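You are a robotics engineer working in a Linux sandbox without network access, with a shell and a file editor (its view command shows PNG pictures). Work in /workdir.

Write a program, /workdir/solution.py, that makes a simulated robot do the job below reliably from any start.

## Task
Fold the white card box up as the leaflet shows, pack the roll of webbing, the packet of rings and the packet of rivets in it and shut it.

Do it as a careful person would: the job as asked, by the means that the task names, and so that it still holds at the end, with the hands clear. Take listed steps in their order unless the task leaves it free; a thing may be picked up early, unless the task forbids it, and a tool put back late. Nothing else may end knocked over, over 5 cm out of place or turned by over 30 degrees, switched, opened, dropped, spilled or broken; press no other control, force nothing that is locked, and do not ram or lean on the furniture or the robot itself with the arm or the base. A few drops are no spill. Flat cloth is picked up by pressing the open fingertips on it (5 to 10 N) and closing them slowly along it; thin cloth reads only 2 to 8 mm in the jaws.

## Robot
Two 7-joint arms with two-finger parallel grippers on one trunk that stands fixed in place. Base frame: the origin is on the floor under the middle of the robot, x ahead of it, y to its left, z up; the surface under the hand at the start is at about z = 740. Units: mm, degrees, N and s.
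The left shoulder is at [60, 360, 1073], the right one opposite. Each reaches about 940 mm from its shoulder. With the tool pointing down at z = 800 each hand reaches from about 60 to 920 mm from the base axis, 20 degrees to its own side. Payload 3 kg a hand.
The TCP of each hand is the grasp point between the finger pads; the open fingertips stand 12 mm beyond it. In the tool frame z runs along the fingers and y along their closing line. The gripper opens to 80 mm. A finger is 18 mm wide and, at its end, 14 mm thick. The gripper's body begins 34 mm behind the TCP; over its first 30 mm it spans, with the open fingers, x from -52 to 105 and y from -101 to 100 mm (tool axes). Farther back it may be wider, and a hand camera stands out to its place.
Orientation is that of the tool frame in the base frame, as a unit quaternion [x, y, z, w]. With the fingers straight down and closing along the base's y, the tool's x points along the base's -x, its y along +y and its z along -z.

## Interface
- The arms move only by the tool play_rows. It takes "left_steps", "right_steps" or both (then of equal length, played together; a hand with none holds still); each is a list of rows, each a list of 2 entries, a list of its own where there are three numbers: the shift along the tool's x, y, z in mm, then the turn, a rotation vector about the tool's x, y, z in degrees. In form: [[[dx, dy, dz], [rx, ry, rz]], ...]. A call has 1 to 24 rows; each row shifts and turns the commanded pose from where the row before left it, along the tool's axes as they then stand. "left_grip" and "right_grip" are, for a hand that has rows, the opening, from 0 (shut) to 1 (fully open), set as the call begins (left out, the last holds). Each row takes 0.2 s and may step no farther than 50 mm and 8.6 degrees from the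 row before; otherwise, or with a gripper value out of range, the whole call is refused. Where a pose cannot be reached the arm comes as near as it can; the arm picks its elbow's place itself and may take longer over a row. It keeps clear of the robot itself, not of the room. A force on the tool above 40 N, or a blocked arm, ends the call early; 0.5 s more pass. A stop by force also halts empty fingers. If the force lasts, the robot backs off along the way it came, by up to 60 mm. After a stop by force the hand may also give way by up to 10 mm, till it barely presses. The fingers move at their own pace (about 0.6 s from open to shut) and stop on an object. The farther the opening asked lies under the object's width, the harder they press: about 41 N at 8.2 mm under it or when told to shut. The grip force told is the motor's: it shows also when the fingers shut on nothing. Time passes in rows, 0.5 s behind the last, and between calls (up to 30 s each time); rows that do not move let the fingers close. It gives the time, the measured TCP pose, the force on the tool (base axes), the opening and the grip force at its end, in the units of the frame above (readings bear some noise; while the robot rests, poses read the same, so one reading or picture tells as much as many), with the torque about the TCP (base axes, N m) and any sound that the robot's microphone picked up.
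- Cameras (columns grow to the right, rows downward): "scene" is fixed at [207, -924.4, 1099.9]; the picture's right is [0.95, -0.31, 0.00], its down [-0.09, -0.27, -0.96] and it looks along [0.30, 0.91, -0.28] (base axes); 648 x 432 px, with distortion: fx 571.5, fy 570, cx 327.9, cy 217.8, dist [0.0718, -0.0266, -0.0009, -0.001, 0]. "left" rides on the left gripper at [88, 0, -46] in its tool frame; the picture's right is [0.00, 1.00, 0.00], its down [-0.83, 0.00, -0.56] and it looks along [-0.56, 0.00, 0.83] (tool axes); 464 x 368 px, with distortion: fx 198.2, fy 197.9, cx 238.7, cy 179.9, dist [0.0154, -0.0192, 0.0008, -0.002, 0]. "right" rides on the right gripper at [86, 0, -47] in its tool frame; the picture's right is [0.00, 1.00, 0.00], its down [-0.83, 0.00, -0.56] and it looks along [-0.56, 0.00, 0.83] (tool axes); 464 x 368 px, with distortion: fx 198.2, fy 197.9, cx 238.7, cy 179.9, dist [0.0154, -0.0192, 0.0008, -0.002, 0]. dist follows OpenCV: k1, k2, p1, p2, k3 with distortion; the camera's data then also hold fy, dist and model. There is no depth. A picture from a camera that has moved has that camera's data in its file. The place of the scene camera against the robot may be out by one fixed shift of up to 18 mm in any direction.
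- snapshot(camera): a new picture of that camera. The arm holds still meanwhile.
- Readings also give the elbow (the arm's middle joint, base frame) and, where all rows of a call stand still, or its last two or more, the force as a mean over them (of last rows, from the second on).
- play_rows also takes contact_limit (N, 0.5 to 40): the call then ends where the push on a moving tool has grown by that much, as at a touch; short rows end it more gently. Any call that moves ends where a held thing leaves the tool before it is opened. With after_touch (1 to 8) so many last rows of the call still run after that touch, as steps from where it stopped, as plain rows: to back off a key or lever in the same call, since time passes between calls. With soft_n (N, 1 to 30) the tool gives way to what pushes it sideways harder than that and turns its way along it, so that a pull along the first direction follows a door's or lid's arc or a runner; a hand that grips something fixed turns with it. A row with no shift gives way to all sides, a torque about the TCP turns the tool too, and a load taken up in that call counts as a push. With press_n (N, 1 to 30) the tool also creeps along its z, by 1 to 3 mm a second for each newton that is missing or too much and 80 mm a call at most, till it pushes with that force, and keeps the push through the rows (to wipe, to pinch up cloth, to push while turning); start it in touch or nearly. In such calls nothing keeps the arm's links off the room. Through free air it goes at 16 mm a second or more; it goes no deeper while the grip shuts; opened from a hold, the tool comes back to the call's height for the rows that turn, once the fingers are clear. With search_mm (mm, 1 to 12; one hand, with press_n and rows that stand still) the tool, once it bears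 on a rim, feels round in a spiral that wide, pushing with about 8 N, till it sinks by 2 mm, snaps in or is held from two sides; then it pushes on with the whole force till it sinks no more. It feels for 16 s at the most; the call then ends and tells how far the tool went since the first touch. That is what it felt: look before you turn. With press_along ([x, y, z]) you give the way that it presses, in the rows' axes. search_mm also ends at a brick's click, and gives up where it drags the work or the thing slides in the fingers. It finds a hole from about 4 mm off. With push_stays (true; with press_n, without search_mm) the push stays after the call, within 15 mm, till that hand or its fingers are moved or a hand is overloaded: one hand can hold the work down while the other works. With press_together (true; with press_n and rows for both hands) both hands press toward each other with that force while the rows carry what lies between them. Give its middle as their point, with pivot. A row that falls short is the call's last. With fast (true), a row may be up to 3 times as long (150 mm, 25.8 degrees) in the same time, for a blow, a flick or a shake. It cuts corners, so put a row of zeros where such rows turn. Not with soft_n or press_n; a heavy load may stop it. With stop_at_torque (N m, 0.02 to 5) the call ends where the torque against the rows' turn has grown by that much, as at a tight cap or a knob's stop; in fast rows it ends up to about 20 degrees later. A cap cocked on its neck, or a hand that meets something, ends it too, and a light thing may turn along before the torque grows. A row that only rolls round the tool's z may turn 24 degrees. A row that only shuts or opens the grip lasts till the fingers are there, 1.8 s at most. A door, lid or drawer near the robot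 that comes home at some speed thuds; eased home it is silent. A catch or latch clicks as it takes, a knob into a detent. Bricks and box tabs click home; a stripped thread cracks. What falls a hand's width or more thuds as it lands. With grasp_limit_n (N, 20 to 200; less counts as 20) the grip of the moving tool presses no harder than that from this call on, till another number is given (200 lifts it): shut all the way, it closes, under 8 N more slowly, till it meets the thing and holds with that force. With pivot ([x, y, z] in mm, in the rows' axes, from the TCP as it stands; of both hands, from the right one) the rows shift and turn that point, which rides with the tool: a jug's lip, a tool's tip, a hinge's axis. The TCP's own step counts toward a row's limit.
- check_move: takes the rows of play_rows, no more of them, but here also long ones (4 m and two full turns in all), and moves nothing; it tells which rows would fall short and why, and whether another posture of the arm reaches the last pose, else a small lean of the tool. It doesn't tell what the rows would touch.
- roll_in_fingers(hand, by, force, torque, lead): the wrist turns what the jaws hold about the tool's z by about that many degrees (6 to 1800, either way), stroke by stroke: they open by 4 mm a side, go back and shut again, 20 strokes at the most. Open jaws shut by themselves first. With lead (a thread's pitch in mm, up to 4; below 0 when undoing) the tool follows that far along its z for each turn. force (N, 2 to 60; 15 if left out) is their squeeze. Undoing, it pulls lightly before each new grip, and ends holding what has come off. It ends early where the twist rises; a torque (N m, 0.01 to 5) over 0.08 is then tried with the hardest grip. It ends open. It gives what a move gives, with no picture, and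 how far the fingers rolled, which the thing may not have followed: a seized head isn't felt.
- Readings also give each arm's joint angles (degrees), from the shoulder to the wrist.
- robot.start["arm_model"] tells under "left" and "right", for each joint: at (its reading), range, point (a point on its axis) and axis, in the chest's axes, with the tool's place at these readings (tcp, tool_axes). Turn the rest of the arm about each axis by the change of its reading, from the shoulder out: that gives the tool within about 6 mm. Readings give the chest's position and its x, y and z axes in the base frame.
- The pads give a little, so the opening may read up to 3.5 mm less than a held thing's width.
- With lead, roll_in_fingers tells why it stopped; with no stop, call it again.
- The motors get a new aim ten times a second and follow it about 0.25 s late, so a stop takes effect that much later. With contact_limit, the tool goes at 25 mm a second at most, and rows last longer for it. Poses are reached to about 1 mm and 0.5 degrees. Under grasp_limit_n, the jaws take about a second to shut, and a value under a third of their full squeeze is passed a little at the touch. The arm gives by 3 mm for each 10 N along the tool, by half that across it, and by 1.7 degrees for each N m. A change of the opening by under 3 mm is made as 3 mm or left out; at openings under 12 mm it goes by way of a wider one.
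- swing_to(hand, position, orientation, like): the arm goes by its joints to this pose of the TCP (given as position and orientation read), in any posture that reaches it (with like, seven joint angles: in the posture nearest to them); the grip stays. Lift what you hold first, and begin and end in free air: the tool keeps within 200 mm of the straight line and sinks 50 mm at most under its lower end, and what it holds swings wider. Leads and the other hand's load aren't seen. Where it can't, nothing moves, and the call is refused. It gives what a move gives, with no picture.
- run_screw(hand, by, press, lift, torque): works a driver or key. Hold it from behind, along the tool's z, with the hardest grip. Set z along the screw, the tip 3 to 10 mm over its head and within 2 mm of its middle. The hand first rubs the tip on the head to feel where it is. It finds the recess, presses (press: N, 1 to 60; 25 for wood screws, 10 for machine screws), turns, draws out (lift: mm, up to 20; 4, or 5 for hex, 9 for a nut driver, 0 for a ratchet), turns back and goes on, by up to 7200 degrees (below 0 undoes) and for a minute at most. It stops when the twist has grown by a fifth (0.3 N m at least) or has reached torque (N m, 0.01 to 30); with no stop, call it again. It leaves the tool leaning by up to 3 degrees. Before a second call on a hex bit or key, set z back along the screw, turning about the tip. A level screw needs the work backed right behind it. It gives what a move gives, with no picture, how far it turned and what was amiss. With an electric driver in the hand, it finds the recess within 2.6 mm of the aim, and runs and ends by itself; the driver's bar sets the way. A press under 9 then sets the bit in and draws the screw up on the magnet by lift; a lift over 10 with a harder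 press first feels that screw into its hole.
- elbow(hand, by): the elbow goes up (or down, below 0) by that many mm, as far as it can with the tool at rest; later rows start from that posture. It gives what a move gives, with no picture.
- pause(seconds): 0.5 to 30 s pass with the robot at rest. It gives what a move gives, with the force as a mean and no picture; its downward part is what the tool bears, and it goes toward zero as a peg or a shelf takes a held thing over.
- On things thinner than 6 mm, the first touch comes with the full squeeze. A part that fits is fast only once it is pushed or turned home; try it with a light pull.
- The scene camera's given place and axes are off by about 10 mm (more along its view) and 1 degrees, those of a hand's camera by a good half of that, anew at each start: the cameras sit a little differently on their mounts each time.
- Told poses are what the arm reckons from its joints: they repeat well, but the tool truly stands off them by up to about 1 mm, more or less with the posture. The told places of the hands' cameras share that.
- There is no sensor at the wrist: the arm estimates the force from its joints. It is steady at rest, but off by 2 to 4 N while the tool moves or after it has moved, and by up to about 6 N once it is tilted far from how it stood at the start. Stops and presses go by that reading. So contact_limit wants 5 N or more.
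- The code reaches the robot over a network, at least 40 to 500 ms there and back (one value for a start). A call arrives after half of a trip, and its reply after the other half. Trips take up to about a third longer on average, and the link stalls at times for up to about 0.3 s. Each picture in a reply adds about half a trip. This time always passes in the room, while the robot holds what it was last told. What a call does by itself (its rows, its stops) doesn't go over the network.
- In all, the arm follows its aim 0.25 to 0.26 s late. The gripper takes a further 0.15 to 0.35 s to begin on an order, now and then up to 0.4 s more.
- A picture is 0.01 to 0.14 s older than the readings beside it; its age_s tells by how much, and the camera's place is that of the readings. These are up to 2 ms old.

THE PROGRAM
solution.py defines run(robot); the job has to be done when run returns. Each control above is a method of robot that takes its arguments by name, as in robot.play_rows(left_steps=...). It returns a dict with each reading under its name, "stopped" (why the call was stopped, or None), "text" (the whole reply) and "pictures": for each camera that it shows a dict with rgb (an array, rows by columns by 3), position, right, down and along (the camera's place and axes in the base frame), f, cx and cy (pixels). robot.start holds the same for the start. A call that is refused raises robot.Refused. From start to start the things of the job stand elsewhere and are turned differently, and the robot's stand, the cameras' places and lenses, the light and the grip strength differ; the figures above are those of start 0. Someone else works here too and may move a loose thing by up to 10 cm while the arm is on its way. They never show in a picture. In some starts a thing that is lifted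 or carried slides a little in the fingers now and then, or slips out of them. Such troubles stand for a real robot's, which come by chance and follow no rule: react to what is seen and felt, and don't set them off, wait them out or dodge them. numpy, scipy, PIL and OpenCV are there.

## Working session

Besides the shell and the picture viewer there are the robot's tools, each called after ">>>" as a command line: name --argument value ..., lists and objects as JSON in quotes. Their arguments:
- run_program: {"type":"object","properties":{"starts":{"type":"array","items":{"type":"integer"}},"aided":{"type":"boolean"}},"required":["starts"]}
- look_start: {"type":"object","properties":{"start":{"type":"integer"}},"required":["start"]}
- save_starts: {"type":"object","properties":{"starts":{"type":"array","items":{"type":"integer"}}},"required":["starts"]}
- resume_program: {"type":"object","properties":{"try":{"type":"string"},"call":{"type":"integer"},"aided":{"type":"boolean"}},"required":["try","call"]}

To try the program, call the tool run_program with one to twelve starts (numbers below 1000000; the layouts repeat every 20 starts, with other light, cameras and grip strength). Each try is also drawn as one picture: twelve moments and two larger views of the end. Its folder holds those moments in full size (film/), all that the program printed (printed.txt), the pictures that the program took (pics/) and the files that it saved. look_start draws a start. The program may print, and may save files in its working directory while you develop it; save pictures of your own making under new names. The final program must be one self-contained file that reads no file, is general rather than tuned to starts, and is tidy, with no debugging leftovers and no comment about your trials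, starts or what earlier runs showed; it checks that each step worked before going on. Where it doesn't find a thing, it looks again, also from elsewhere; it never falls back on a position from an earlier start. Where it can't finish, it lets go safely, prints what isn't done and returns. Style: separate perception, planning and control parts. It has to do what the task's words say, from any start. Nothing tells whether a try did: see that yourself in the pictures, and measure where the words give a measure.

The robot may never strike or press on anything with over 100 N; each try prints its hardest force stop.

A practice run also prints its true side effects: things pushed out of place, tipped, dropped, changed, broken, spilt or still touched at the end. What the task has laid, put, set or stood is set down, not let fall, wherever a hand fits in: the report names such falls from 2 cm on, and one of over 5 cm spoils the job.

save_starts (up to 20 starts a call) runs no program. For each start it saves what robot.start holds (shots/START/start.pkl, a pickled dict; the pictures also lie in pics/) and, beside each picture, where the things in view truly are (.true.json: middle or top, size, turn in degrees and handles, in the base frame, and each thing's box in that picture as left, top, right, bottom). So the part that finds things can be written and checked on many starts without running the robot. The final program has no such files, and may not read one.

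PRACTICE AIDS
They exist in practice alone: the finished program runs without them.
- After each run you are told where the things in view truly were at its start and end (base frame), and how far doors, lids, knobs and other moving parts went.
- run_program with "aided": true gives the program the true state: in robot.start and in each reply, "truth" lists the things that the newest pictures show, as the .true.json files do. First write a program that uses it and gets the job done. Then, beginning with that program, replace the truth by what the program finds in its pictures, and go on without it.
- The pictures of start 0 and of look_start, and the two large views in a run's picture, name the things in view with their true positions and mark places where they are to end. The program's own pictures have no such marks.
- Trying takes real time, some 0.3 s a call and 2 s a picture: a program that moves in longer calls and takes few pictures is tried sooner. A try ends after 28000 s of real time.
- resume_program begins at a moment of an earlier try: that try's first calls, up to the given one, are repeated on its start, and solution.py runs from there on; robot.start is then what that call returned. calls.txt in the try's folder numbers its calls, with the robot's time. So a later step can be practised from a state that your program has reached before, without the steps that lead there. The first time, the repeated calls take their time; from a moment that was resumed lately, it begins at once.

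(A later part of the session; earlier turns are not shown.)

```bash
cd /workdir; cat runs/060_start4/log.txt | sed 's/l lag.*r lag/r lag/' | cut -c1-230
```

```text
[135] approach 0.93 [-1.2  0.7  0. ] -0.0
[142] bite inner wall dz -0.04 z 0.9 clear 0.3 then 0.6 resisted 3.0
[144]   peek 0 iw=3 r=4 fbe=86 nbe=84 fw=2 ffe=86 nfe=84 fs=88 ns=84 box 428 -101 -11 r lag[-1.5 -3.9  0.2] F[-0.4 12.6  0.2]
[146]   peek 4 iw=8 r=8 fw=3 box 428 -101 -11 r lag[-1.4 -4.2  0.3] F[-0.4 12.6  1.6]
[148]   peek 8 iw=16 r=17 fw=0 box 428 -100 -11 r lag[-1.3 -4.4  0.5] F[-0.5 11.8  4.4]
[150]   peek 12 iw=28 r=18 box 428 -100 -11 r lag[-1.4 -3.6  2.3] F[-1.1 10.8  8.4]
[152]   peek 16 iw=42 r=17 box 428 -100 -11 r lag[-1.1 -2.9  2.8] F[-2.1  9.5 10.1]
[154]   peek 20 iw=51 r=16 box 428 -100 -11 r lag[-0.7 -2.1  3.3] F[-2.3  8.4 10.3]
[154]    left 3.9
[159]   peek 0 iw=24 r=6 box 428 -101 -11 r lag[-1.   0.6 -0.2] F[0.4 2.5 1.3]
[161]   peek 1 r=7 box 428 -101 -11 r lag[-0.4  1.3 -0.4] F[-1.1  0.7  0.1]
[163]   peek 2 iw=27 r=8 fw=2 box 428 -101 -11 r lag[-0.7  0.5 -0.2] F[-0.9  2.4  0.5]
[165]   peek 3 iw=36 r=11 fw=5 box 428 -102 -11 r lag[-0.9  0.8 -0. ] F[1.  2.8 0.8]
[167]   peek 4 bw=2 iw=43 r=15 fw=9 box 428 -102 -11 r lag[-0.8  0.9 -0.2] F[-0.9  2.6  0.9]
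[169]   peek 5 bw=3 iw=54 r=19 fw=14 box 428 -102 -11 r lag[-1.1  0.2 -0.7] F[-1.   3.4  0.7]
[171]   peek 0 iw=62 r=20 fw=32 box 428 -102 -11 r lag[-0.7  0.6  0.4] F[-2.1  3.9  1.2]
[173]   peek 1 bw=0 iw=54 r=17 fw=56 box 428 -102 -11 r lag[-0.7  0.1  0.3] F[1.3 0.8 1.9]
[175]   peek 2 r=19 iw=60 fw=67 nfe=85 ffe=87 ns=83 box 428 -102 -11 r lag[-0.4  0.5  1.3] F[1.3 1.8 3.5]
[177]   peek 3 r=20 iw=71 fw=74 ffe=88 nfe=87 box 428 -102 -11 r lag[-0.5  0.8  1.7] F[0.9 2.2 5.5]
[179]   peek 4 iw=80 fw=79 ffe=89 nfe=88 box 428 -102 -11 r lag[-0.3  1.2  1.9] F[0.8 2.1 5.6]
[181]   peek 5 iw=91 fw=83 box 428 -102 -11 r lag[-0.5  0.9  2. ] F[0.  2.  6.6]
[183]   peek 6 iw=103 fw=88 nfe=89 ns=84 box 428 -102 -11 r lag[-0.5  0.9  2.4] F[-0.4  0.9  8.3]
[184]   peek rolled  box 428 -102 -11 r lag[-0.5  0.9  2.4] F[-0.4  0.9  8.3]
[186]   peek gap 46 46.0 r=17 iw=108 box 428 -103 -11 r lag[-0.2  0.9  1.4] F[1.5 0.7 6. ]
[190]   peek gap 36 36.2 r=16 iw=114 ffe=90 ns=85 box 427 -105 -11 r lag[-0.4  0.4  0.4] F[-1.2 -2.1  6.6]
[192]   peek gap 27 27.2 iw=118 fw=89 nfe=90 box 427 -105 -11 r lag[0.3 0.6 0. ] F[ 1.9 -1.8  3.8]
[194]   peek gap 21 23.0 iw=122 fw=90 box 427 -105 -11 r lag[-0.7 -2.1  2. ] F[-1.   3.3  9.6]
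[196]   peek gap 16 17.2 r=26 iw=126 ns=86 box 427 -105 -11 r lag[-0.2 -2.   4.1] F[-2.   4.2 15.9]
[198]   peek gap 11 13.8 r=37 ns=87 box 427 -105 -11 r lag[ 0.2 -1.1  4.2] F[-2.6  0.4 15.7]
[200]   peek gap 5 9.8 r=50 iw=124 ns=88 box 427 -105 -11 r lag[ 0.3 -1.7  6.1] F[-3.7  3.2 21.9]
[206]   peek pressed 10.4 gap 14.5 clicks 0 iw=111 r=62 box 427 -105 -11 r lag[ 2.5 -0.5  8.9] F[ 0.  -0.9 29.9]
[208]   peek pinched gap 9.0 clicks 0 iw=110 r=70 box 427 -105 -11 r lag[ 2.  -2.8  8.5] F[ 0.5  3.5 29.6]
[211]   peek pressed 13.4 gap 13.0 clicks 0 iw=106 box 427 -105 -11 r lag[ 3.3 -1.5 11.2] F[ 1.1  1.7 35.6]
[213]   peek pinched gap 10.8 clicks 0 iw=108 box 427 -105 -11 r lag[ 3.2 -1.9 11.2] F[ 0.8  2.5 34.9]
[230] inspect t=533 box 430.3 -106.6 -10.7 err 1.3 -1.6 0.3 | est ns=83 nfe=83 nbe=85 fs=88 ffe=84 fbe=87 fw=52 r=37 iw=74 | true iw=73 fs=88 ffe=86 r=40 fbe=86 fw=52 nfe=84 ns=84 nbe=84
```

```bash
cd /workdir && ls && ls src dev runs | head -120
```

```text
__pycache__
dev
pics
runs
shots
solution.py
src
start0
view
dev:
build.sh
cam.py
colstat.py
d1.py
d2.py
e1.py
e10.py
e11.py
e12.py
e13.py
e2.py
e3.py
e4.py
e5.py
e6.py
e7.py
e8.py
e9.py
e9a.py
geo.py
harness.py
lib0.py
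lib1.py
mk.sh
ops.py
pt.py
s1.py
t1.py
t2.py
t3.py
t4.py
t5.py
t6.py
vw.py

runs:
002_start0
003_start0
004_start0
005_start0
006_start0
007_start0
008_start0
009_start0
010_start0
011_start0
012_start0
013_start0
014_start0
015_start0
016_start0
017_start0
018_start0
019_start0
020_start0
021_start0
022_start0
023_start0
024_start0
025_start0
026_start0
027_start0
028_start0
029_start0
030_start0
031_start0
032_start0
033_start0
034_start0
035_start0
036_start0
037_start0
038_start0
039_start0
040_start0
041_start0
042_start0
043_start0
044_start0
045_start0
046_start0
047_start0
048_start0
049_start0
050_start0
051_start19
051_start4
051_start5
052_start19
052_start4
052_start5
053_start4
054_start4
055_start4
056_start4
057_start4
058_start4
059_start4
060_start4

src:
a_base.py
b_model.py
c_percept.py
d_plan.py
e_control.py
f_job.py
```

```bash
cd /workdir && cat src/a_base.py src/b_model.py
```

```text
"""Fold a card mailer box, pack three things in it and shut it.

Everything is reckoned in the work frame: the base frame with z counted from the table, mirrored
when needed so that the lid lies on the side of the hand called LEFT.  A hand's pose is the vector
[x, y, z, turn, lean_x, lean_y]: the TCP, the bearing of the tool's x (the camera's side) and the
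lean of the hand's back.  Units are mm, degrees and N.
"""
import re
from dataclasses import dataclass, field, replace

import cv2
import numpy as np
from scipy import ndimage
from scipy.optimize import least_squares
from scipy.spatial.transform import Rotation

# ======================================================================================
# Geometry
# ======================================================================================

LEFT, RIGHT = "left", "right"
HANDS = (LEFT, RIGHT)
TABLE_Z = 740.0
TIP = np.array([0.0, 0.0, 12.0])
FINGER_WIDTH, FINGER_THICKNESS, WIDE_OPEN = 18.0, 14.0, 80.0
SHOULDER = {LEFT: np.array([60.0, 360.0]), RIGHT: np.array([60.0, -360.0])}
LEAST_TURN = {LEFT: -80.0, RIGHT: 80.0}


def sin(degrees):
    return np.sin(np.radians(degrees))


def cos(degrees):
    return np.cos(np.radians(degrees))


def heading(degrees):
    return np.array([cos(degrees), sin(degrees)])


def bearing(vector):
    return np.degrees(np.arctan2(vector[1], vector[0]))


def unit(vector):
    return np.asarray(vector, float) / np.linalg.norm(vector)


def wrap(degrees, period=360.0):
    return (degrees + period / 2) % period - period / 2


def rotation(vector):
    return Rotation.from_rotvec(np.radians(vector)).as_matrix()


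def attitude(pose):
    """The tool's axes, as columns, at a pose."""
    turn, lean_x, lean_y = pose[3:]
    return rotation([-lean_y, lean_x, 0]) @ rotation([0, 0, turn - 180]) @ np.diag([-1.0, 1, -1])


def tool_point(pose, point=TIP):
    return pose[:3] + attitude(pose) @ point


def shifted(pose, shift):
    return pose + np.r_[shift, 0, 0, 0]


def at_height(pose, z):
    return np.r_[pose[:2], z, pose[3:]]


def other(hand):
    return LEFT if hand == RIGHT else RIGHT


def turn_for(hand, direction):
    """The wrist turn that gives this bearing within the hand's range."""
    return LEAST_TURN[hand] + (direction - LEAST_TURN[hand]) % 360


@dataclass(frozen=True)
class Frame:
    """A place on or over the table and a turn about the vertical."""
    x: float = 0.0
    y: float = 0.0
    yaw: float = 0.0
    z: float = 0.0

    @property
    def origin(self):
        return np.array([self.x, self.y, self.z])

    @property
    def axes(self):
        return rotation([0, 0, self.yaw])

    def to_work(self, points):
        points = np.asarray(points, float)
        n = points.shape[-1]
        return points @ self.axes[:n, :n].T + self.origin[:n]

    def to_local(self, points):
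        points = np.asarray(points, float)
        n = points.shape[-1]
        return (points - self.origin[:n]) @ self.axes[:n, :n]

    def carry(self, inner):
        """A frame that is given within this one, in work coordinates."""
        x, y, z = self.to_work(inner.origin)
        return Frame(x, y, self.yaw + inner.yaw, z)

    def pose(self, place, turn, lean=(0, 0), point=TIP):
        """The hand's pose that puts a point of the tool at a place, all given in this frame."""
        pose = np.r_[0, 0, 0, turn + self.yaw, self.axes[:2, :2] @ np.asarray(lean, float)]
        pose[:3] = self.to_work(place) - attitude(pose) @ np.asarray(point, float)
        return pose


class Trouble(Exception):
    """A step did not go as planned; it may be tried again after a new look."""


class GiveUp(Exception):
    """The job cannot be finished."""


# ======================================================================================
# The box and the things to pack
# ======================================================================================
# The box's own frame has its origin under the middle of the base and y toward the lid; +x is the
# side far from the robot.  A crease's angle is 0 while flat and 90 in the finished box.

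CARD = 2.8
FAR, NEAR = 1, -1
WALL_DEPTH, RIM_DEPTH, INNER_DEPTH, LID_DEPTH, TUCK_DEPTH = 51.0, 7.0, 50.0, 163.0, 42.5
SIDE_HINGE, EAR_HINGE, WING_HINGE = 91.5, 83.2, 87.0
FRONT_HINGE, BACK_HINGE = -86.6, 86.6
RIM_HINGE = FRONT_HINGE - WALL_DEPTH
INNER_HINGE = RIM_HINGE - RIM_DEPTH
LID_HINGE = BACK_HINGE + WALL_DEPTH
FLAP_HINGE = LID_HINGE + LID_DEPTH
WALL_TOP = 54.0


def part(sign, name):
    return ("far " if sign == FAR else "near ") + name


@dataclass(frozen=True)
class Panel:
    parent: str
    hinge: tuple
    axis: tuple
    outline: list


def cut_pattern():
    def whole(half):
        return half + [(-x, y) for x, y in reversed(half)]

    def strip(parent, hinge, end, root_width, end_width):
        return Panel(parent, (0, hinge), (np.sign(end - hinge), 0), whole([(root_width, hinge), (end_width, end)]))

    panels = {
        "base": strip("", FRONT_HINGE, BACK_HINGE, SIDE_HINGE, SIDE_HINGE),
        "front wall": strip("base", FRONT_HINGE, RIM_HINGE, 93, 93),
        "rim": strip("front wall", RIM_HINGE, INNER_HINGE, 90, 90),
        "inner wall": strip("rim", INNER_HINGE, INNER_HINGE - INNER_DEPTH, 88.3, 85.8),
        "back wall": strip("base", BACK_HINGE, LID_HINGE, 92, 92),
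        "lid": strip("back wall", LID_HINGE, FLAP_HINGE, WING_HINGE, WING_HINGE),
        "flap": strip("lid", FLAP_HINGE, FLAP_HINGE + TUCK_DEPTH, 81.5, 70.2),
    }
    for sign in (FAR, NEAR):
        side = part(sign, "side")
        for name, parent, hinge, axis, outline in (
            ("side", "base", (sign * SIDE_HINGE, 0), (0, -sign),
             [(SIDE_HINGE, -83.2), (142.6, -83.2), (142.6, 83.2), (SIDE_HINGE, 83.2)]),
            ("front ear", side, (0, -EAR_HINGE), (-1, 0),
             [(94, -144.3), (131, -144.3), (140.6, -124.6), (140.6, -83.2), (94, -83.2)]),
            ("back ear", side, (0, EAR_HINGE), (1, 0),
             [(94, 83.2), (140.6, 83.2), (140.6, 120.4), (131, 140.6), (94, 140.6)]),
            ("wing", "lid", (sign * WING_HINGE, 0), (0, -sign),
             [(87, 143.4), (104, 150), (118, 167.4), (129.6, 191.4), (129.6, 276.4), (87, 293.4)]),
            ("tab", "inner wall", (0, 0), (1, 0), [(33, -197.5), (67, -197.5), (67, -194.6), (33, -194.6)]),
        ):
            panels[part(sign, name)] = Panel(parent, hinge, axis, [(sign * x, y) for x, y in outline])
    return panels


PANELS = cut_pattern()


@dataclass(frozen=True)
class Box:
    """Where the box lies and how far each crease is folded."""
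    frame: Frame
    angles: dict = field(default_factory=dict)

    def angle(self, name):
        return self.angles.get(name, 0.0)

    def bent(self, angles):
        return Box(self.frame, {**self.angles, **angles})

    def placements(self):
        """For each panel the turn and shift that take flat-card points into the work frame."""
        placed = {"": (self.frame.axes, self.frame.origin)}
        for name, panel in PANELS.items():
            turn, shift = placed[panel.parent]
            if self.angle(name):
                fold = rotation(np.r_[panel.axis, 0] * self.angle(name))
                hinge = np.r_[panel.hinge, CARD / 2]
                turn, shift = turn @ fold, turn @ (hinge - fold @ hinge) + shift
            placed[name] = turn, shift
        return placed

    def slabs(self):
        """For each panel the corners of its two faces."""
        placed = self.placements()
        return {name: np.array([[(x, y, z) for x, y in panel.outline] for z in (0, CARD)]) @ placed[name][0].T
                + placed[name][1] for name, panel in PANELS.items()}


@dataclass(frozen=True)
class Goods:
    """A thing to pack: its size, its colour against the table's wood and its berth in the box."""
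    name: str
    length: float
    width: float
    height: float
    round: bool
    hue: tuple
    berth: Frame

    def corners(self):
        if self.round:
            ring = [(self.length / 2 * cos(a), self.width / 2 * sin(a)) for a in range(0, 360, 15)]
        else:
            ring = [(a * self.length / 2, b * self.width / 2) for a, b in ((1, 1), (-1, 1), (-1, -1), (1, -1))]
        return np.array([(x, y, z) for z in (0, self.height) for x, y in ring])


GOODS = (
    Goods("roll of webbing", 52, 52, 20, True, (0.65, 0.26), Frame(40, 34, 45)),
    Goods("packet of rings", 80, 46, 20, False, (-0.6, 0.0), Frame(-34, 16, 90)),
    Goods("packet of rivets", 62, 40, 20, False, (0.08, -0.83), Frame(36, -26, 0)),
)
```

```bash
cd /workdir && cat src/d_plan.py
```

```text
# ======================================================================================
# Planning: where to work
# ======================================================================================

TRAVEL_HEIGHT = 110.0
WORK_Y, WORK_YAW = -105.0, -10.0


def rectangle(x, y):
    return np.array([(x[0], y[0]), (x[1], y[0]), (x[1], y[1]), (x[0], y[1])], float)


# In the box's frame: where card or fingers come down to the table, and where the hands' bodies pass.
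FINGER_ZONE = (rectangle((-180, 180), (-170, 300)), rectangle((-95, 95), (-205, 350)), rectangle((-22, 22), (-300, 385)))
HAND_ZONE = (rectangle((-250, 252), (-70, 25)), rectangle((-240, 240), (170, 250)), rectangle((-205, 205), (-200, 330)),
             rectangle((-110, 110), (-350, 450)))
NEAR_SIDE_ZONE = rectangle((-260, 150), (-140, 140))
BLANK_OUTLINE = np.vstack([panel.outline for panel in PANELS.values()])


def rim_points(polygon, spacing=12.0):
    return np.vstack([np.linspace(a, b, int(np.linalg.norm(b - a) / spacing) + 2)
                      for a, b in zip(polygon, np.roll(polygon, -1, axis=0))])


class Site:
    """The free room on the table, from the first pictures: whatever is not wood, blank or goods is in the way."""

    def __init__(self, views, box, sightings):
        self.map = TableMap(views)
        wood = ndimage.binary_opening(self.map.wood, np.ones((3, 3)))
        labels, _ = ndimage.label(ndimage.binary_dilation(wood, iterations=3))
        wood &= labels == np.bincount(labels[wood]).argmax()
        seen = self.map.points[wood][:, :2]
        table = self.map.footprint([np.vstack([seen, seen + [600, 0]])])
        movable = self.grown([c for c in box.slabs().values()], 12) | self.grown([s.corners() for s in sightings], 28)
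        clutter = ndimage.binary_erosion(table, iterations=3, border_value=1) & ~self.map.wood & ~movable
        clutter = ndimage.binary_opening(clutter, np.ones((3, 3)))
        self._room = self.signed_distance(clutter)
        self._support = -self.signed_distance(table)

    def signed_distance(self, mask):
        if not mask.any():
            return np.full(mask.shape, 1e3)
        return self.map.CELL * (ndimage.distance_transform_edt(~mask) - ndimage.distance_transform_edt(mask))

    def grown(self, bodies, margin):
        return self.signed_distance(self.map.footprint(bodies)) < margin

    def _at(self, image, points):
        cells = self.map.cells(points)
        return ndimage.map_coordinates(image, [cells[..., 1], cells[..., 0]], order=1, mode="nearest")

    def room(self, points):
        """Distance to the nearest thing that must stay where it is."""
        return self._at(self._room, points)

    def support(self, points):
        """Distance in from the table's edge."""
        return self._at(self._support, points)

    def distance_to(self, bodies, points):
        return self._at(self.signed_distance(self.map.footprint(bodies)), points)


def choose_workplace(site):
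    """Where both arms reach the whole blank, its base lies on the table and the hands have room."""
    hands = np.vstack([rim_points(zone) for zone in HAND_ZONE])
    body = rectangle((-SIDE_HINGE, SIDE_HINGE), (FRONT_HINGE, FLAP_HINGE))

    def cost(frame):
        room = site.room(frame.to_work(hands)).min()
        support = site.support(frame.to_work(body)).min()
        return (max(0, 25 - room) ** 2 + 0.5 * max(0, 30 - support) ** 2 + 0.3 * max(0, 70 - support)
                + 0.1 * abs(frame.x - 480) + 0.5 * abs(frame.y - WORK_Y) + 3 * abs(frame.yaw - WORK_YAW))

    return min((Frame(x, WORK_Y + dy, WORK_YAW + turn) for x in range(340, 720, 5) for dy in (-15, 0, 15)
                for turn in (-5, 0, 5)), key=cost)


def choose_first_place(site, start):
    """The nearest place at which both hands can fold the blank's near side without turning it."""
    def cost(frame):
        room = min(site.room(frame.to_work(rim_points(NEAR_SIDE_ZONE))).min(), site.room(frame.to_work(BLANK_OUTLINE)).min() + 10)
        support = site.support(frame.to_work([(-135, -15), (-135, 15)])).min()
        shortfall = max(0, 15 - room) + max(0, -support) + max(0, abs(frame.y) - 115) + max(0, abs(frame.x - 530) - 170)
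        return 5 * shortfall + np.linalg.norm(frame.origin - start.origin)

    return min((replace(start, x=start.x + dx, y=start.y + dy) for dx in range(-100, 101, 10) for dy in range(-250, 251, 10)),
               key=cost)


def plan_drag(site, start, goal):
    """The blank's places on the way to the goal, bowed toward the robot where it would brush something."""
    def way(bow):
        return [Frame(start.x + t * (goal.x - start.x) - bow * sin(180 * t), start.y + t * (goal.y - start.y),
                      start.yaw + t * (goal.yaw - start.yaw)) for t in np.linspace(0, 1, 9)]

    def room(frames):
        return min(site.room(frame.to_work(BLANK_OUTLINE)).min() for frame in frames[1:])

    return max((way(bow) for bow in (0, 15, 30, 45)), key=lambda frames: min(room(frames), 15))


def needed_ground(frames, workplace):
    """What must be free of loose things for drawing the blank along these places and for folding it."""
    return ([frame.to_work(BLANK_OUTLINE) for frame in frames] + [frames[-1].to_work(rectangle((-180, 0), (-70, 70)))]
            + [workplace.to_work(zone) for zone in FINGER_ZONE])


def in_the_way(site, sighting, ground):
    return site.distance_to(ground, rim_points(sighting.corners()[:, :2])).min() < 8


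def hand_for(place):
    return LEFT if place.y > 0 else RIGHT


def choose_parking(site, sighting, ground, others):
    """The nearest free spot, with a way to it that passes over nothing."""
    here = sighting.frame.origin
    spots = site.map.points[::2, ::2].reshape(-1, 3)
    radius = np.hypot(sighting.goods.length, sighting.goods.width) / 2
    neighbours = [o.corners() for o in others]
    shortfall = (np.maximum(0, radius + 25 - site.distance_to(ground, spots))
                 + np.maximum(0, radius + 45 - site.distance_to(neighbours, spots))
                 + np.maximum(0, 125 - site.room(spots)) * 0.5 + np.maximum(0, radius + 25 - site.room(spots))
                 + np.maximum(0, radius + 15 - site.support(spots))
                 + np.maximum(0, np.linalg.norm(spots[:, :2] - SHOULDER[hand_for(sighting.frame)], axis=1) - 680)
                 + np.maximum(0, 290 - spots[:, 0]))
    spot = spots[np.argmin(20 * shortfall + np.linalg.norm(spots - here, axis=1))]
    way = np.linspace(here, spot, 30)
    free = min(site.distance_to(neighbours, way).min(), site.room(way).min()) > radius + 15
    return Frame(spot[0], spot[1], sighting.frame.yaw), free


# ======================================================================================
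# Planning: poses and paths of the hands
# ======================================================================================

def outward(hand):
    return 1 if hand == LEFT else -1


def view_pose(place, turn, height, lean=18.0):
    """The pose whose camera stands over a place and looks nearly straight down."""
    direction = heading(turn)
    return Frame().pose(np.r_[np.asarray(place)[:2] - 72 * direction, height], turn, -lean * direction)


def rest_pose(hand, frame):
    return Frame().pose([np.clip(frame.x - 30, 380, 520), frame.y + 70 + 340 * outward(hand), 200], 180)


def pressing(hand, pose, depth):
    """The aim that presses down from a pose with some 2.4 N for each millimetre of depth.

    The arm gives aslant, along the line to its shoulder; aiming the same way keeps the tips from skidding.
    """
    return shifted(pose, depth * np.r_[0.28 * unit(SHOULDER[hand] - pose[:2]), -1])


@dataclass(frozen=True)
class Prop:
    """Fingertips that hold the card down, in the box's frame; `edge` is the line across the tips that bears."""
    place: tuple
    turn: float
    lean: tuple = (0, 0)
    gap: float = 70.0
    edge: float = 0.0
    level: float = CARD
    depth: float = 7.5
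    brace: tuple = (0, 0)

    def over(self, frame, height):
        return frame.pose([*self.place, self.level + height], self.turn, self.lean, TIP + [self.edge, 0, 0])

    def aim(self, hand, frame):
        return pressing(hand, shifted(self.over(frame, 0.2), frame.axes @ [*self.brace, 0]), self.depth)


DRAG_PROP = Prop((0, 0), 180, depth=6.5)


def wall_grip(hand, frame):
    """The fingers astride the near side wall."""
    return frame.pose([-SIDE_HINGE - 1, 0, 28], 180 - 90 * outward(hand))


GRASP_TIP_HEIGHT = 9.0


def finger_spots(frame, goods, opening):
    """Outlines of the two fingers beside a thing that is held across its width."""
    return [frame.to_work(rectangle((-10, 10), (s * opening / 2, s * (opening / 2 + 20)))) for s in (-1, 1)]


def plan_grasp(site, hand, sighting, obstacles):
    """The wrist's turn for taking a thing across its width with the fingers clear of its neighbours."""
    opening = min(WIDE_OPEN, sighting.goods.width + 24)
    yaws = range(0, 360, 15) if sighting.goods.round else (sighting.frame.yaw, sighting.frame.yaw + 180)
    near = site.signed_distance(site.map.footprint(obstacles))

    def cost(turn):
        frame = replace(sighting.frame, yaw=turn)
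        fingers = np.vstack(finger_spots(frame, sighting.goods, opening))
        body = frame.to_work([(0, -101), (0, 101), (105, 0)])
        return (10 * max(0, 8 - min(site._at(near, fingers).min(), site.room(fingers).min()))
                + max(0, 10 - site.room(body).min()) + 0.1 * abs(turn - 180 + 30 * outward(hand)))

    return min((turn_for(hand, yaw) for yaw in yaws), key=cost), opening


# ======================================================================================
# Planning: the folds
# ======================================================================================
# Card springs back to some 0.6 of the angle that it was bent to, so each crease is bent far over.

@dataclass(frozen=True)
class Crease:
    """How a flat panel is raised.  `hinge` lies in the box's frame, with x out over the panel."""
    name: str
    hand: str
    hinge: Frame
    depth: float
    holder: Prop
    bite_turn: float = -90.0
    bite_to: float = 57.0
    stroke_at: float = 0.0
    stroke_lean: float = 0.0
    peak: float = 0.0
    rest: tuple = (0.0, 0.0)

    def swapped(self):
        """The mirror image of this fold, in which the hands change parts."""
        (x, y), hinge = self.holder.place, self.hinge
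        return replace(self, hand=other(self.hand), hinge=Frame(hinge.x, -hinge.y, 360 - hinge.yaw),
                       holder=replace(self.holder, place=(x, -y), turn=360 - self.holder.turn),
                       bite_turn=-self.bite_turn, stroke_at=-self.stroke_at, stroke_lean=-self.stroke_lean)


def lateral_crease(sign, name, hinge, depth, holder_y, stroke_at, peak, rest):
    """A panel on the far or near side; the hands lean apart so that the forearms pass each other."""
    far = sign == FAR
    holder = Prop((-42 * sign, holder_y), 180 if far else 360, (-10 * sign, 0), brace=(1.3 * sign, 0), edge=9)
    return Crease(part(sign, name), RIGHT if far else LEFT, Frame(sign * hinge[0], hinge[1], 360 if far else 180), depth,
                  holder, stroke_at=stroke_at, stroke_lean=-12, peak=peak, rest=rest)


FAR_SIDE, NEAR_SIDE = (lateral_crease(sign, "side", (SIDE_HINGE, -12 * sign), 51.1, 30 * sign, -38, 166, (81, 100))
                       for sign in (FAR, NEAR))
WINGS = [lateral_crease(sign, "wing", (WING_HINGE, 225 - 15 * sign), 42.6, 205 + 20 * sign, -15, 165, (86, 100))
         for sign in (FAR, NEAR)]
FLAP = Crease("flap", LEFT, Frame(0, FLAP_HINGE, 90), TUCK_DEPTH, Prop((0, 165), 270), bite_turn=90, peak=148, rest=(72, 85))
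INNER_WALL = Crease("inner wall", RIGHT, Frame(0, -141, 270), 53.6, Prop((0, 121), 90, (0, 10), edge=9), bite_to=68)
BITE, BITE_GIVE = 7.0, 1.2


def bite_pose(crease, hinge, reach, z):
    """The shut fingers' back toward the hinge, with its lowest edge at this reach and height."""
    return hinge.pose([reach, 0, z], crease.bite_turn, (-3, 0), [0, -FINGER_THICKNESS * sin(crease.bite_turn), TIP[2]])


def plan_bite(crease, hinge):
    """Friction on its edge lifts the flat panel while the finger aims along an arc inside that edge."""
    radius, top = crease.depth - BITE, crease.bite_to
    arc = [bite_pose(crease, hinge, *(radius * heading(a) + 0.5 * heading(a - 90) + [-BITE_GIVE, CARD / 2]))
           for a in np.arange(3, top + 1, 3)]
    clear = crease.depth * sin(top) + 8
    return arc, [bite_pose(crease, hinge, reach, clear) for reach in (crease.depth * cos(top) + 3, crease.depth + 8)]


def plan_stroke(crease, hinge, angle, peak):
    """The fingers' side gets behind the raised panel and lays it over.  Gives the way in, over and out."""
    def pose(reach, z, lean=0.0):
        aside = crease.stroke_lean * np.clip((z - 3) / 25, 0, 1)
        return hinge.pose([reach, crease.stroke_at, z], 0, (lean, aside), [-FINGER_WIDTH / 2, 0, TIP[2]])

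    depth, first = crease.depth + 0.5, np.clip(angle - 15, 25, 70)

    def height(a):
        return max(3, CARD / 2 + depth * sin(a) - np.interp(a, [25, 50, 90], [19, 16, 11]))

    way_in = [pose(depth * cos(first) + 13, z) for z in (depth + 12, height(first))]
    over = [pose(depth * cos(first) + 3, height(first))]
    over += [pose((depth - 2) * cos(a) + CARD / 2 * sin(a), height(a)) for a in np.arange(first, 90, 5)]
    over += [pose(*((depth - 11) * heading(a) + CARD / 2 * heading(a - 90) + [0, CARD / 2]), min(8, (a - 90) / 4))
             for a in [*np.arange(90, peak, 5), peak, peak, peak]]
    return way_in, over, over[-3::-3][1:5] + [pose(depth / 2, depth + 10)]


FRONT, BACK = -1, 1
EAR_HAND = {FRONT: RIGHT, BACK: LEFT}
EAR_HOLDER = {FRONT: Prop((0, 190), 90, (0, 12), edge=9), BACK: Prop((0, -165), 270, (0, -12), edge=9)}
EAR_PEAK, EAR_REST = 160.0, (82.0, 105.0)


def ear_name(sign, end):
    return part(sign, "front ear" if end == FRONT else "back ear")


def plan_ear(frame, sign, end, peak):
    """One finger of the open hand sweeps the ear in and goes back with it as it springs.  Gives the way in and the sweep."""
    hinge = np.array([sign * (SIDE_HINGE + 1), end * EAR_HINGE])

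    def pose(angle, z=6.5):
        def along(a):
            return np.array([-sign * sin(a), end * cos(a)])

        wrist = np.clip(angle, 0, 90)
        standoff = CARD / 2 + FINGER_WIDTH / 2 * cos(angle - wrist) + FINGER_THICKNESS / 2 * abs(sin(angle - wrist))
        finger = hinge + 40 * along(angle) + standoff * along(angle - 90)
        place = finger - (WIDE_OPEN + FINGER_THICKNESS) / 2 * along(wrist)
        return frame.pose([*place, z], 180 - 90 * end + sign * end * (wrist - 90))

    way_in = [shifted(pose(-30, TRAVEL_HEIGHT), frame.axes @ [0, 40 * end, 0]), pose(-30, 80), pose(-30)]
    sweep = [*np.arange(-20, 0, 10), *np.arange(0, 91, 7.5), *np.arange(100, peak, 8), peak, peak, peak,
             *np.arange(peak - 10, 78, -8)]
    return way_in, [pose(a) for a in sweep] + [pose(78, 80)]


class FrontRoll:
    """Rolling the inner wall over the ears with one finger, the other finger staying outside the front wall."""
    GAP = 56.0
    # The opening, how far inside the wall the inner pad stands, and its height.
    PINCH = ((46, 19, 46), (36, 19.5, 43), (27, 20, 40), (21, 19.6, 37), (16, 14.6, 33), (11, 9.6, 31), (5, 7.1, 29))

    def __init__(self, inner_hinge):
        self.frame = inner_hinge.carry(Frame(INNER_WALL.hinge.y - FRONT_HINGE))

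    def pose(self, place, gap, thickness=0.0):
        return self.frame.pose([place[0], 0, place[1]], -90, point=[0, gap / 2 + thickness, TIP[2]])

    @staticmethod
    def on_inner_wall(front, total, along):
        """A point on its outer face when the front wall and the inner wall stand at these angles to the table."""
        rim = front + np.interp(total - front, [0, 45, 65, 115, 140], [0, 10, 16, 18, 28])
        return (WALL_DEPTH * heading(front) + RIM_DEPTH * heading(rim) + along * heading(total)
                + CARD / 2 * heading(total - 90) + [0, CARD / 2])

    def raising(self):
        edge = WALL_DEPTH + RIM_DEPTH + INNER_DEPTH
        places = [(edge + 10, 70), (edge + 10, 3), (edge - 3, 3)]
        places += [self.on_inner_wall(*stage) + [4.3, -14]
                   for stage in ((0, 30, 46.5), (0, 42, 46.5), (4, 56, 46.5), (14, 74, 50), (28, 92, 50))]
        return [self.pose(place, self.GAP, FINGER_THICKNESS) for place in places]

    def rolling(self):
        by_back = [self.pose(self.on_inner_wall(front, total, 37), self.GAP, FINGER_THICKNESS)
                   for front, total in ((42, 108), (53, 128), (63, 148), (70, 166), (75, 180))]
        return by_back + [self.pose(self.on_inner_wall(front, total, 24), self.GAP) for front, total in ((79, 195), (83, 210))]

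    def pinching(self):
        return [(self.pose((-inside, z), max(gap, 8.5)), gap) for gap, inside, z in self.PINCH]

    def astride(self, depth):
        """The fingers on both sides of the double wall, and the palm aimed `depth` under its rim."""
        return pressing(RIGHT, self.frame.pose([-4.5, 0, 12], -90), depth)
```

```bash
cd /workdir && cat src/e_control.py
```

```text
# ======================================================================================
# Control
# ======================================================================================

class Stopped(Trouble):
    """A move ended early; `rest` holds, for each hand, the poses that it did not reach."""

    def __init__(self, reason, rest):
        super().__init__(reason)
        self.rest = rest


def densify(ways, mm, degrees):
    """Cut ways of equal length, each beginning where its hand stands, into short steps that keep pace."""
    moments = np.swapaxes(ways, 0, 1)
    poses = []
    for start, step in zip(moments, np.diff(moments, axis=0)):
        size = max(np.linalg.norm(step[:, :3], axis=1).max() / mm, 1.05 * np.linalg.norm(step[:, 3:], axis=1).max() / degrees)
        count = max(1, int(np.ceil(size - 1e-6)))
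        poses += [start + step * k / count for k in range(1, count + 1)]
    return np.swapaxes(poses, 0, 1)


class Rig:
    """The two arms and their cameras, in the work frame."""

    def __init__(self, robot):
        self.robot = robot
        self.reply = robot.start
        self.mirror = 1
        self.mounts = {hand: np.zeros(7) for hand in HANDS}
        self.aim = {hand: np.r_[0, 0, 0, 180.0, 0, 0] for hand in HANDS}
        self.bearing_down = {}
        self.inexact = set()
        self.clicks = 0
        if "left_position" in self.reply:
            self._lose_aim(HANDS)

    # ---- readings

    def arm(self, hand):
        return hand if self.mirror > 0 else other(hand)

    @property
    def flip(self):
        return np.diag([1.0, self.mirror, 1.0])

    def reading(self, hand, name):
        return self.reply[f"{self.arm(hand)}_{name}"]

    def measured(self, hand):
        place = self.flip @ self.reading(hand, "position") - [0, 0, TABLE_Z]
        axes = self.flip @ Rotation.from_quat(self.reading(hand, "orientation")).as_matrix() @ self.flip
        back = -axes[:, 2]
        slant = np.hypot(*back[:2])
        lean = back[:2] / max(slant, 1e-9) * np.degrees(np.arctan2(slant, back[2]))
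        turn = bearing(rotation([-lean[1], lean[0], 0]).T @ axes[:, 0])
        return np.r_[place, self.aim[hand][3] + wrap(turn - self.aim[hand][3]), lean]

    def lag(self, hand):
        """How far the hand stands off its aim: the arm is a spring, so this tells what it meets."""
        return (self.measured(hand) - self.aim[hand])[:3]

    def load(self, hand):
        return self.reading(hand, "wrist_force")[2]

    def gap(self, hand):
        return self.reading(hand, "finger_gap")

    def lowest_tip(self, hand):
        pose = self.measured(hand)
        return min(tool_point(pose, np.array([x, y, 12.0]))[2] for x in (-9, 9) for y in (-14, 14))

    def look(self, hand):
        arm = self.arm(hand)
        picture = self.robot.snapshot(camera=arm)["pictures"][arm]
        return View(picture, self.measured(hand), self.gap(hand), self.mirror, self.mounts[arm])

    def mirror_frame(self):
        self.mirror = -self.mirror
        self.aim = {hand: self.aim[other(hand)] * [1, -1, 1, -1, 1, -1] + [0, 0, 0, 360, 0, 0] for hand in HANDS}
        self.inexact = {other(hand) for hand in self.inexact}

    # ---- moving

    def _lose_aim(self, hands):
        self.inexact |= set(hands)
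        for hand in hands:
            self.aim[hand] = self.measured(hand)

    def _call(self, method, **arguments):
        try:
            self.reply = method(**arguments)
        except self.robot.Refused as refusal:
            raise Trouble(f"refused: {refusal}") from refusal
        self.clicks += sum(line.count("click") for line in self.reply["text"].splitlines() if "heard" in line)

    def fix_aim(self, hand):
        """Rows are relative; after a stop, tell the arm its pose outright so that both agree on it."""
        if hand in self.inexact:
            pose = self.aim[hand]
            self._call(self.robot.swing_to, hand=self.arm(hand), like=list(self.reading(hand, "joint angles")),
                       position=(self.flip @ pose[:3] + [0, 0, TABLE_Z]).tolist(),
                       orientation=Rotation.from_matrix(self.flip @ attitude(pose) @ self.flip).as_quat().tolist())
            self.inexact.discard(hand)

    def _rows(self, start, poses):
        rows = []
        for pose in poses:
            axes = attitude(start)
            turn = Rotation.from_matrix(self.flip @ axes.T @ attitude(pose) @ self.flip).as_rotvec(degrees=True)
            rows.append([(self.flip @ axes.T @ (pose - start)[:3]).tolist(), turn.tolist()])
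            start = pose
        return rows

    def play(self, ways, gaps=None, mm=40.0, degrees=8.3, **options):
        """Take the hands through their poses together; raises Stopped where that ends early."""
        dense = densify([[self.aim[hand], *way] for hand, way in ways.items()], mm, degrees)
        ways = dict(zip(ways, dense))
        for first in range(0, dense.shape[1], 24):
            arguments = dict(options)
            for hand, way in ways.items():
                arguments[self.arm(hand) + "_steps"] = self._rows(self.aim[hand], way[first:first + 24])
                if (gaps or {}).get(hand) is not None:
                    arguments[self.arm(hand) + "_grip"] = float(np.clip(gaps[hand] / WIDE_OPEN, 0, 1))
            self._call(self.robot.play_rows, **arguments)
            for hand, way in ways.items():
                self.aim[hand] = way[first:first + 24][-1]
            short = re.search(r".*short by.*", self.reply["text"])
            if self.reply["stopped"] or short:
                reason = str(self.reply["stopped"] or short.group())
                self._lose_aim(HANDS if self.reply["stopped"] else ways)
                row = re.search(r"row (\d+)", reason)
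                done = first + (int(row.group(1)) - 1 if row else 0)
                raise Stopped(reason, {hand: way[done:] for hand, way in ways.items()})

    def move(self, hand, way, gap=None, **options):
        self.play({hand: way}, {hand: gap}, **options)

    def grip(self, hand, gap, rows=5, **options):
        self.move(hand, [self.aim[hand]] * rows, gap, **options)

    def work(self, hand, way, gap=None, **options):
        """A move in touch with the card.  A jolt stops and slackens both arms: press anew and go on."""
        for _ in range(2):
            try:
                return self.move(hand, way, gap, **options)
            except Stopped as stop:
                way = stop.rest[hand]
                holder = other(hand)
                if holder in self.bearing_down:
                    self.move(holder, [self.bearing_down[holder]], mm=2)
        return self.move(hand, way, gap, **options)

    def touch(self, hand, way, force, gap=None):
        """Move gently till something is met; tells whether it was."""
        try:
            self.move(hand, way, gap, mm=3, contact_limit=force)
        except Stopped:
            return True
        return False

    def travel(self, hand, goal, gap=None, height=TRAVEL_HEIGHT):
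        """Up, across and down to a pose."""
        if hand in self.inexact:
            self.move(hand, [at_height(self.aim[hand], max(height, self.aim[hand][2]))])
            self.fix_aim(hand)
        start = self.aim[hand]
        self.move(hand, [at_height(start, max(height, start[2])), at_height(goal, max(height, goal[2])), goal], gap)

    def bear_down(self, hand, prop, frame):
        """Press the fingertips on the card and leave them there."""
        self.travel(hand, prop.over(frame, 6), prop.gap)
        self.bearing_down[hand] = prop.aim(hand, frame)
        self.work(hand, [prop.over(frame, 0.5), self.bearing_down[hand]], mm=2)
        if not 0.25 * prop.depth < self.lag(hand)[2] < prop.depth + 5:
            raise Trouble("the fingers do not bear on the card")

    def lift_off(self, hand, height=TRAVEL_HEIGHT, gap=None):
        """Back out along the fingers, then up."""
        self.bearing_down.pop(hand, None)
        start = self.aim[hand]
        if start[2] < height - 1:
            clear = shifted(start, -14 * attitude(start)[:, 2])
            self.work(hand, [clear, at_height(clear, max(height, clear[2]))], gap)
```

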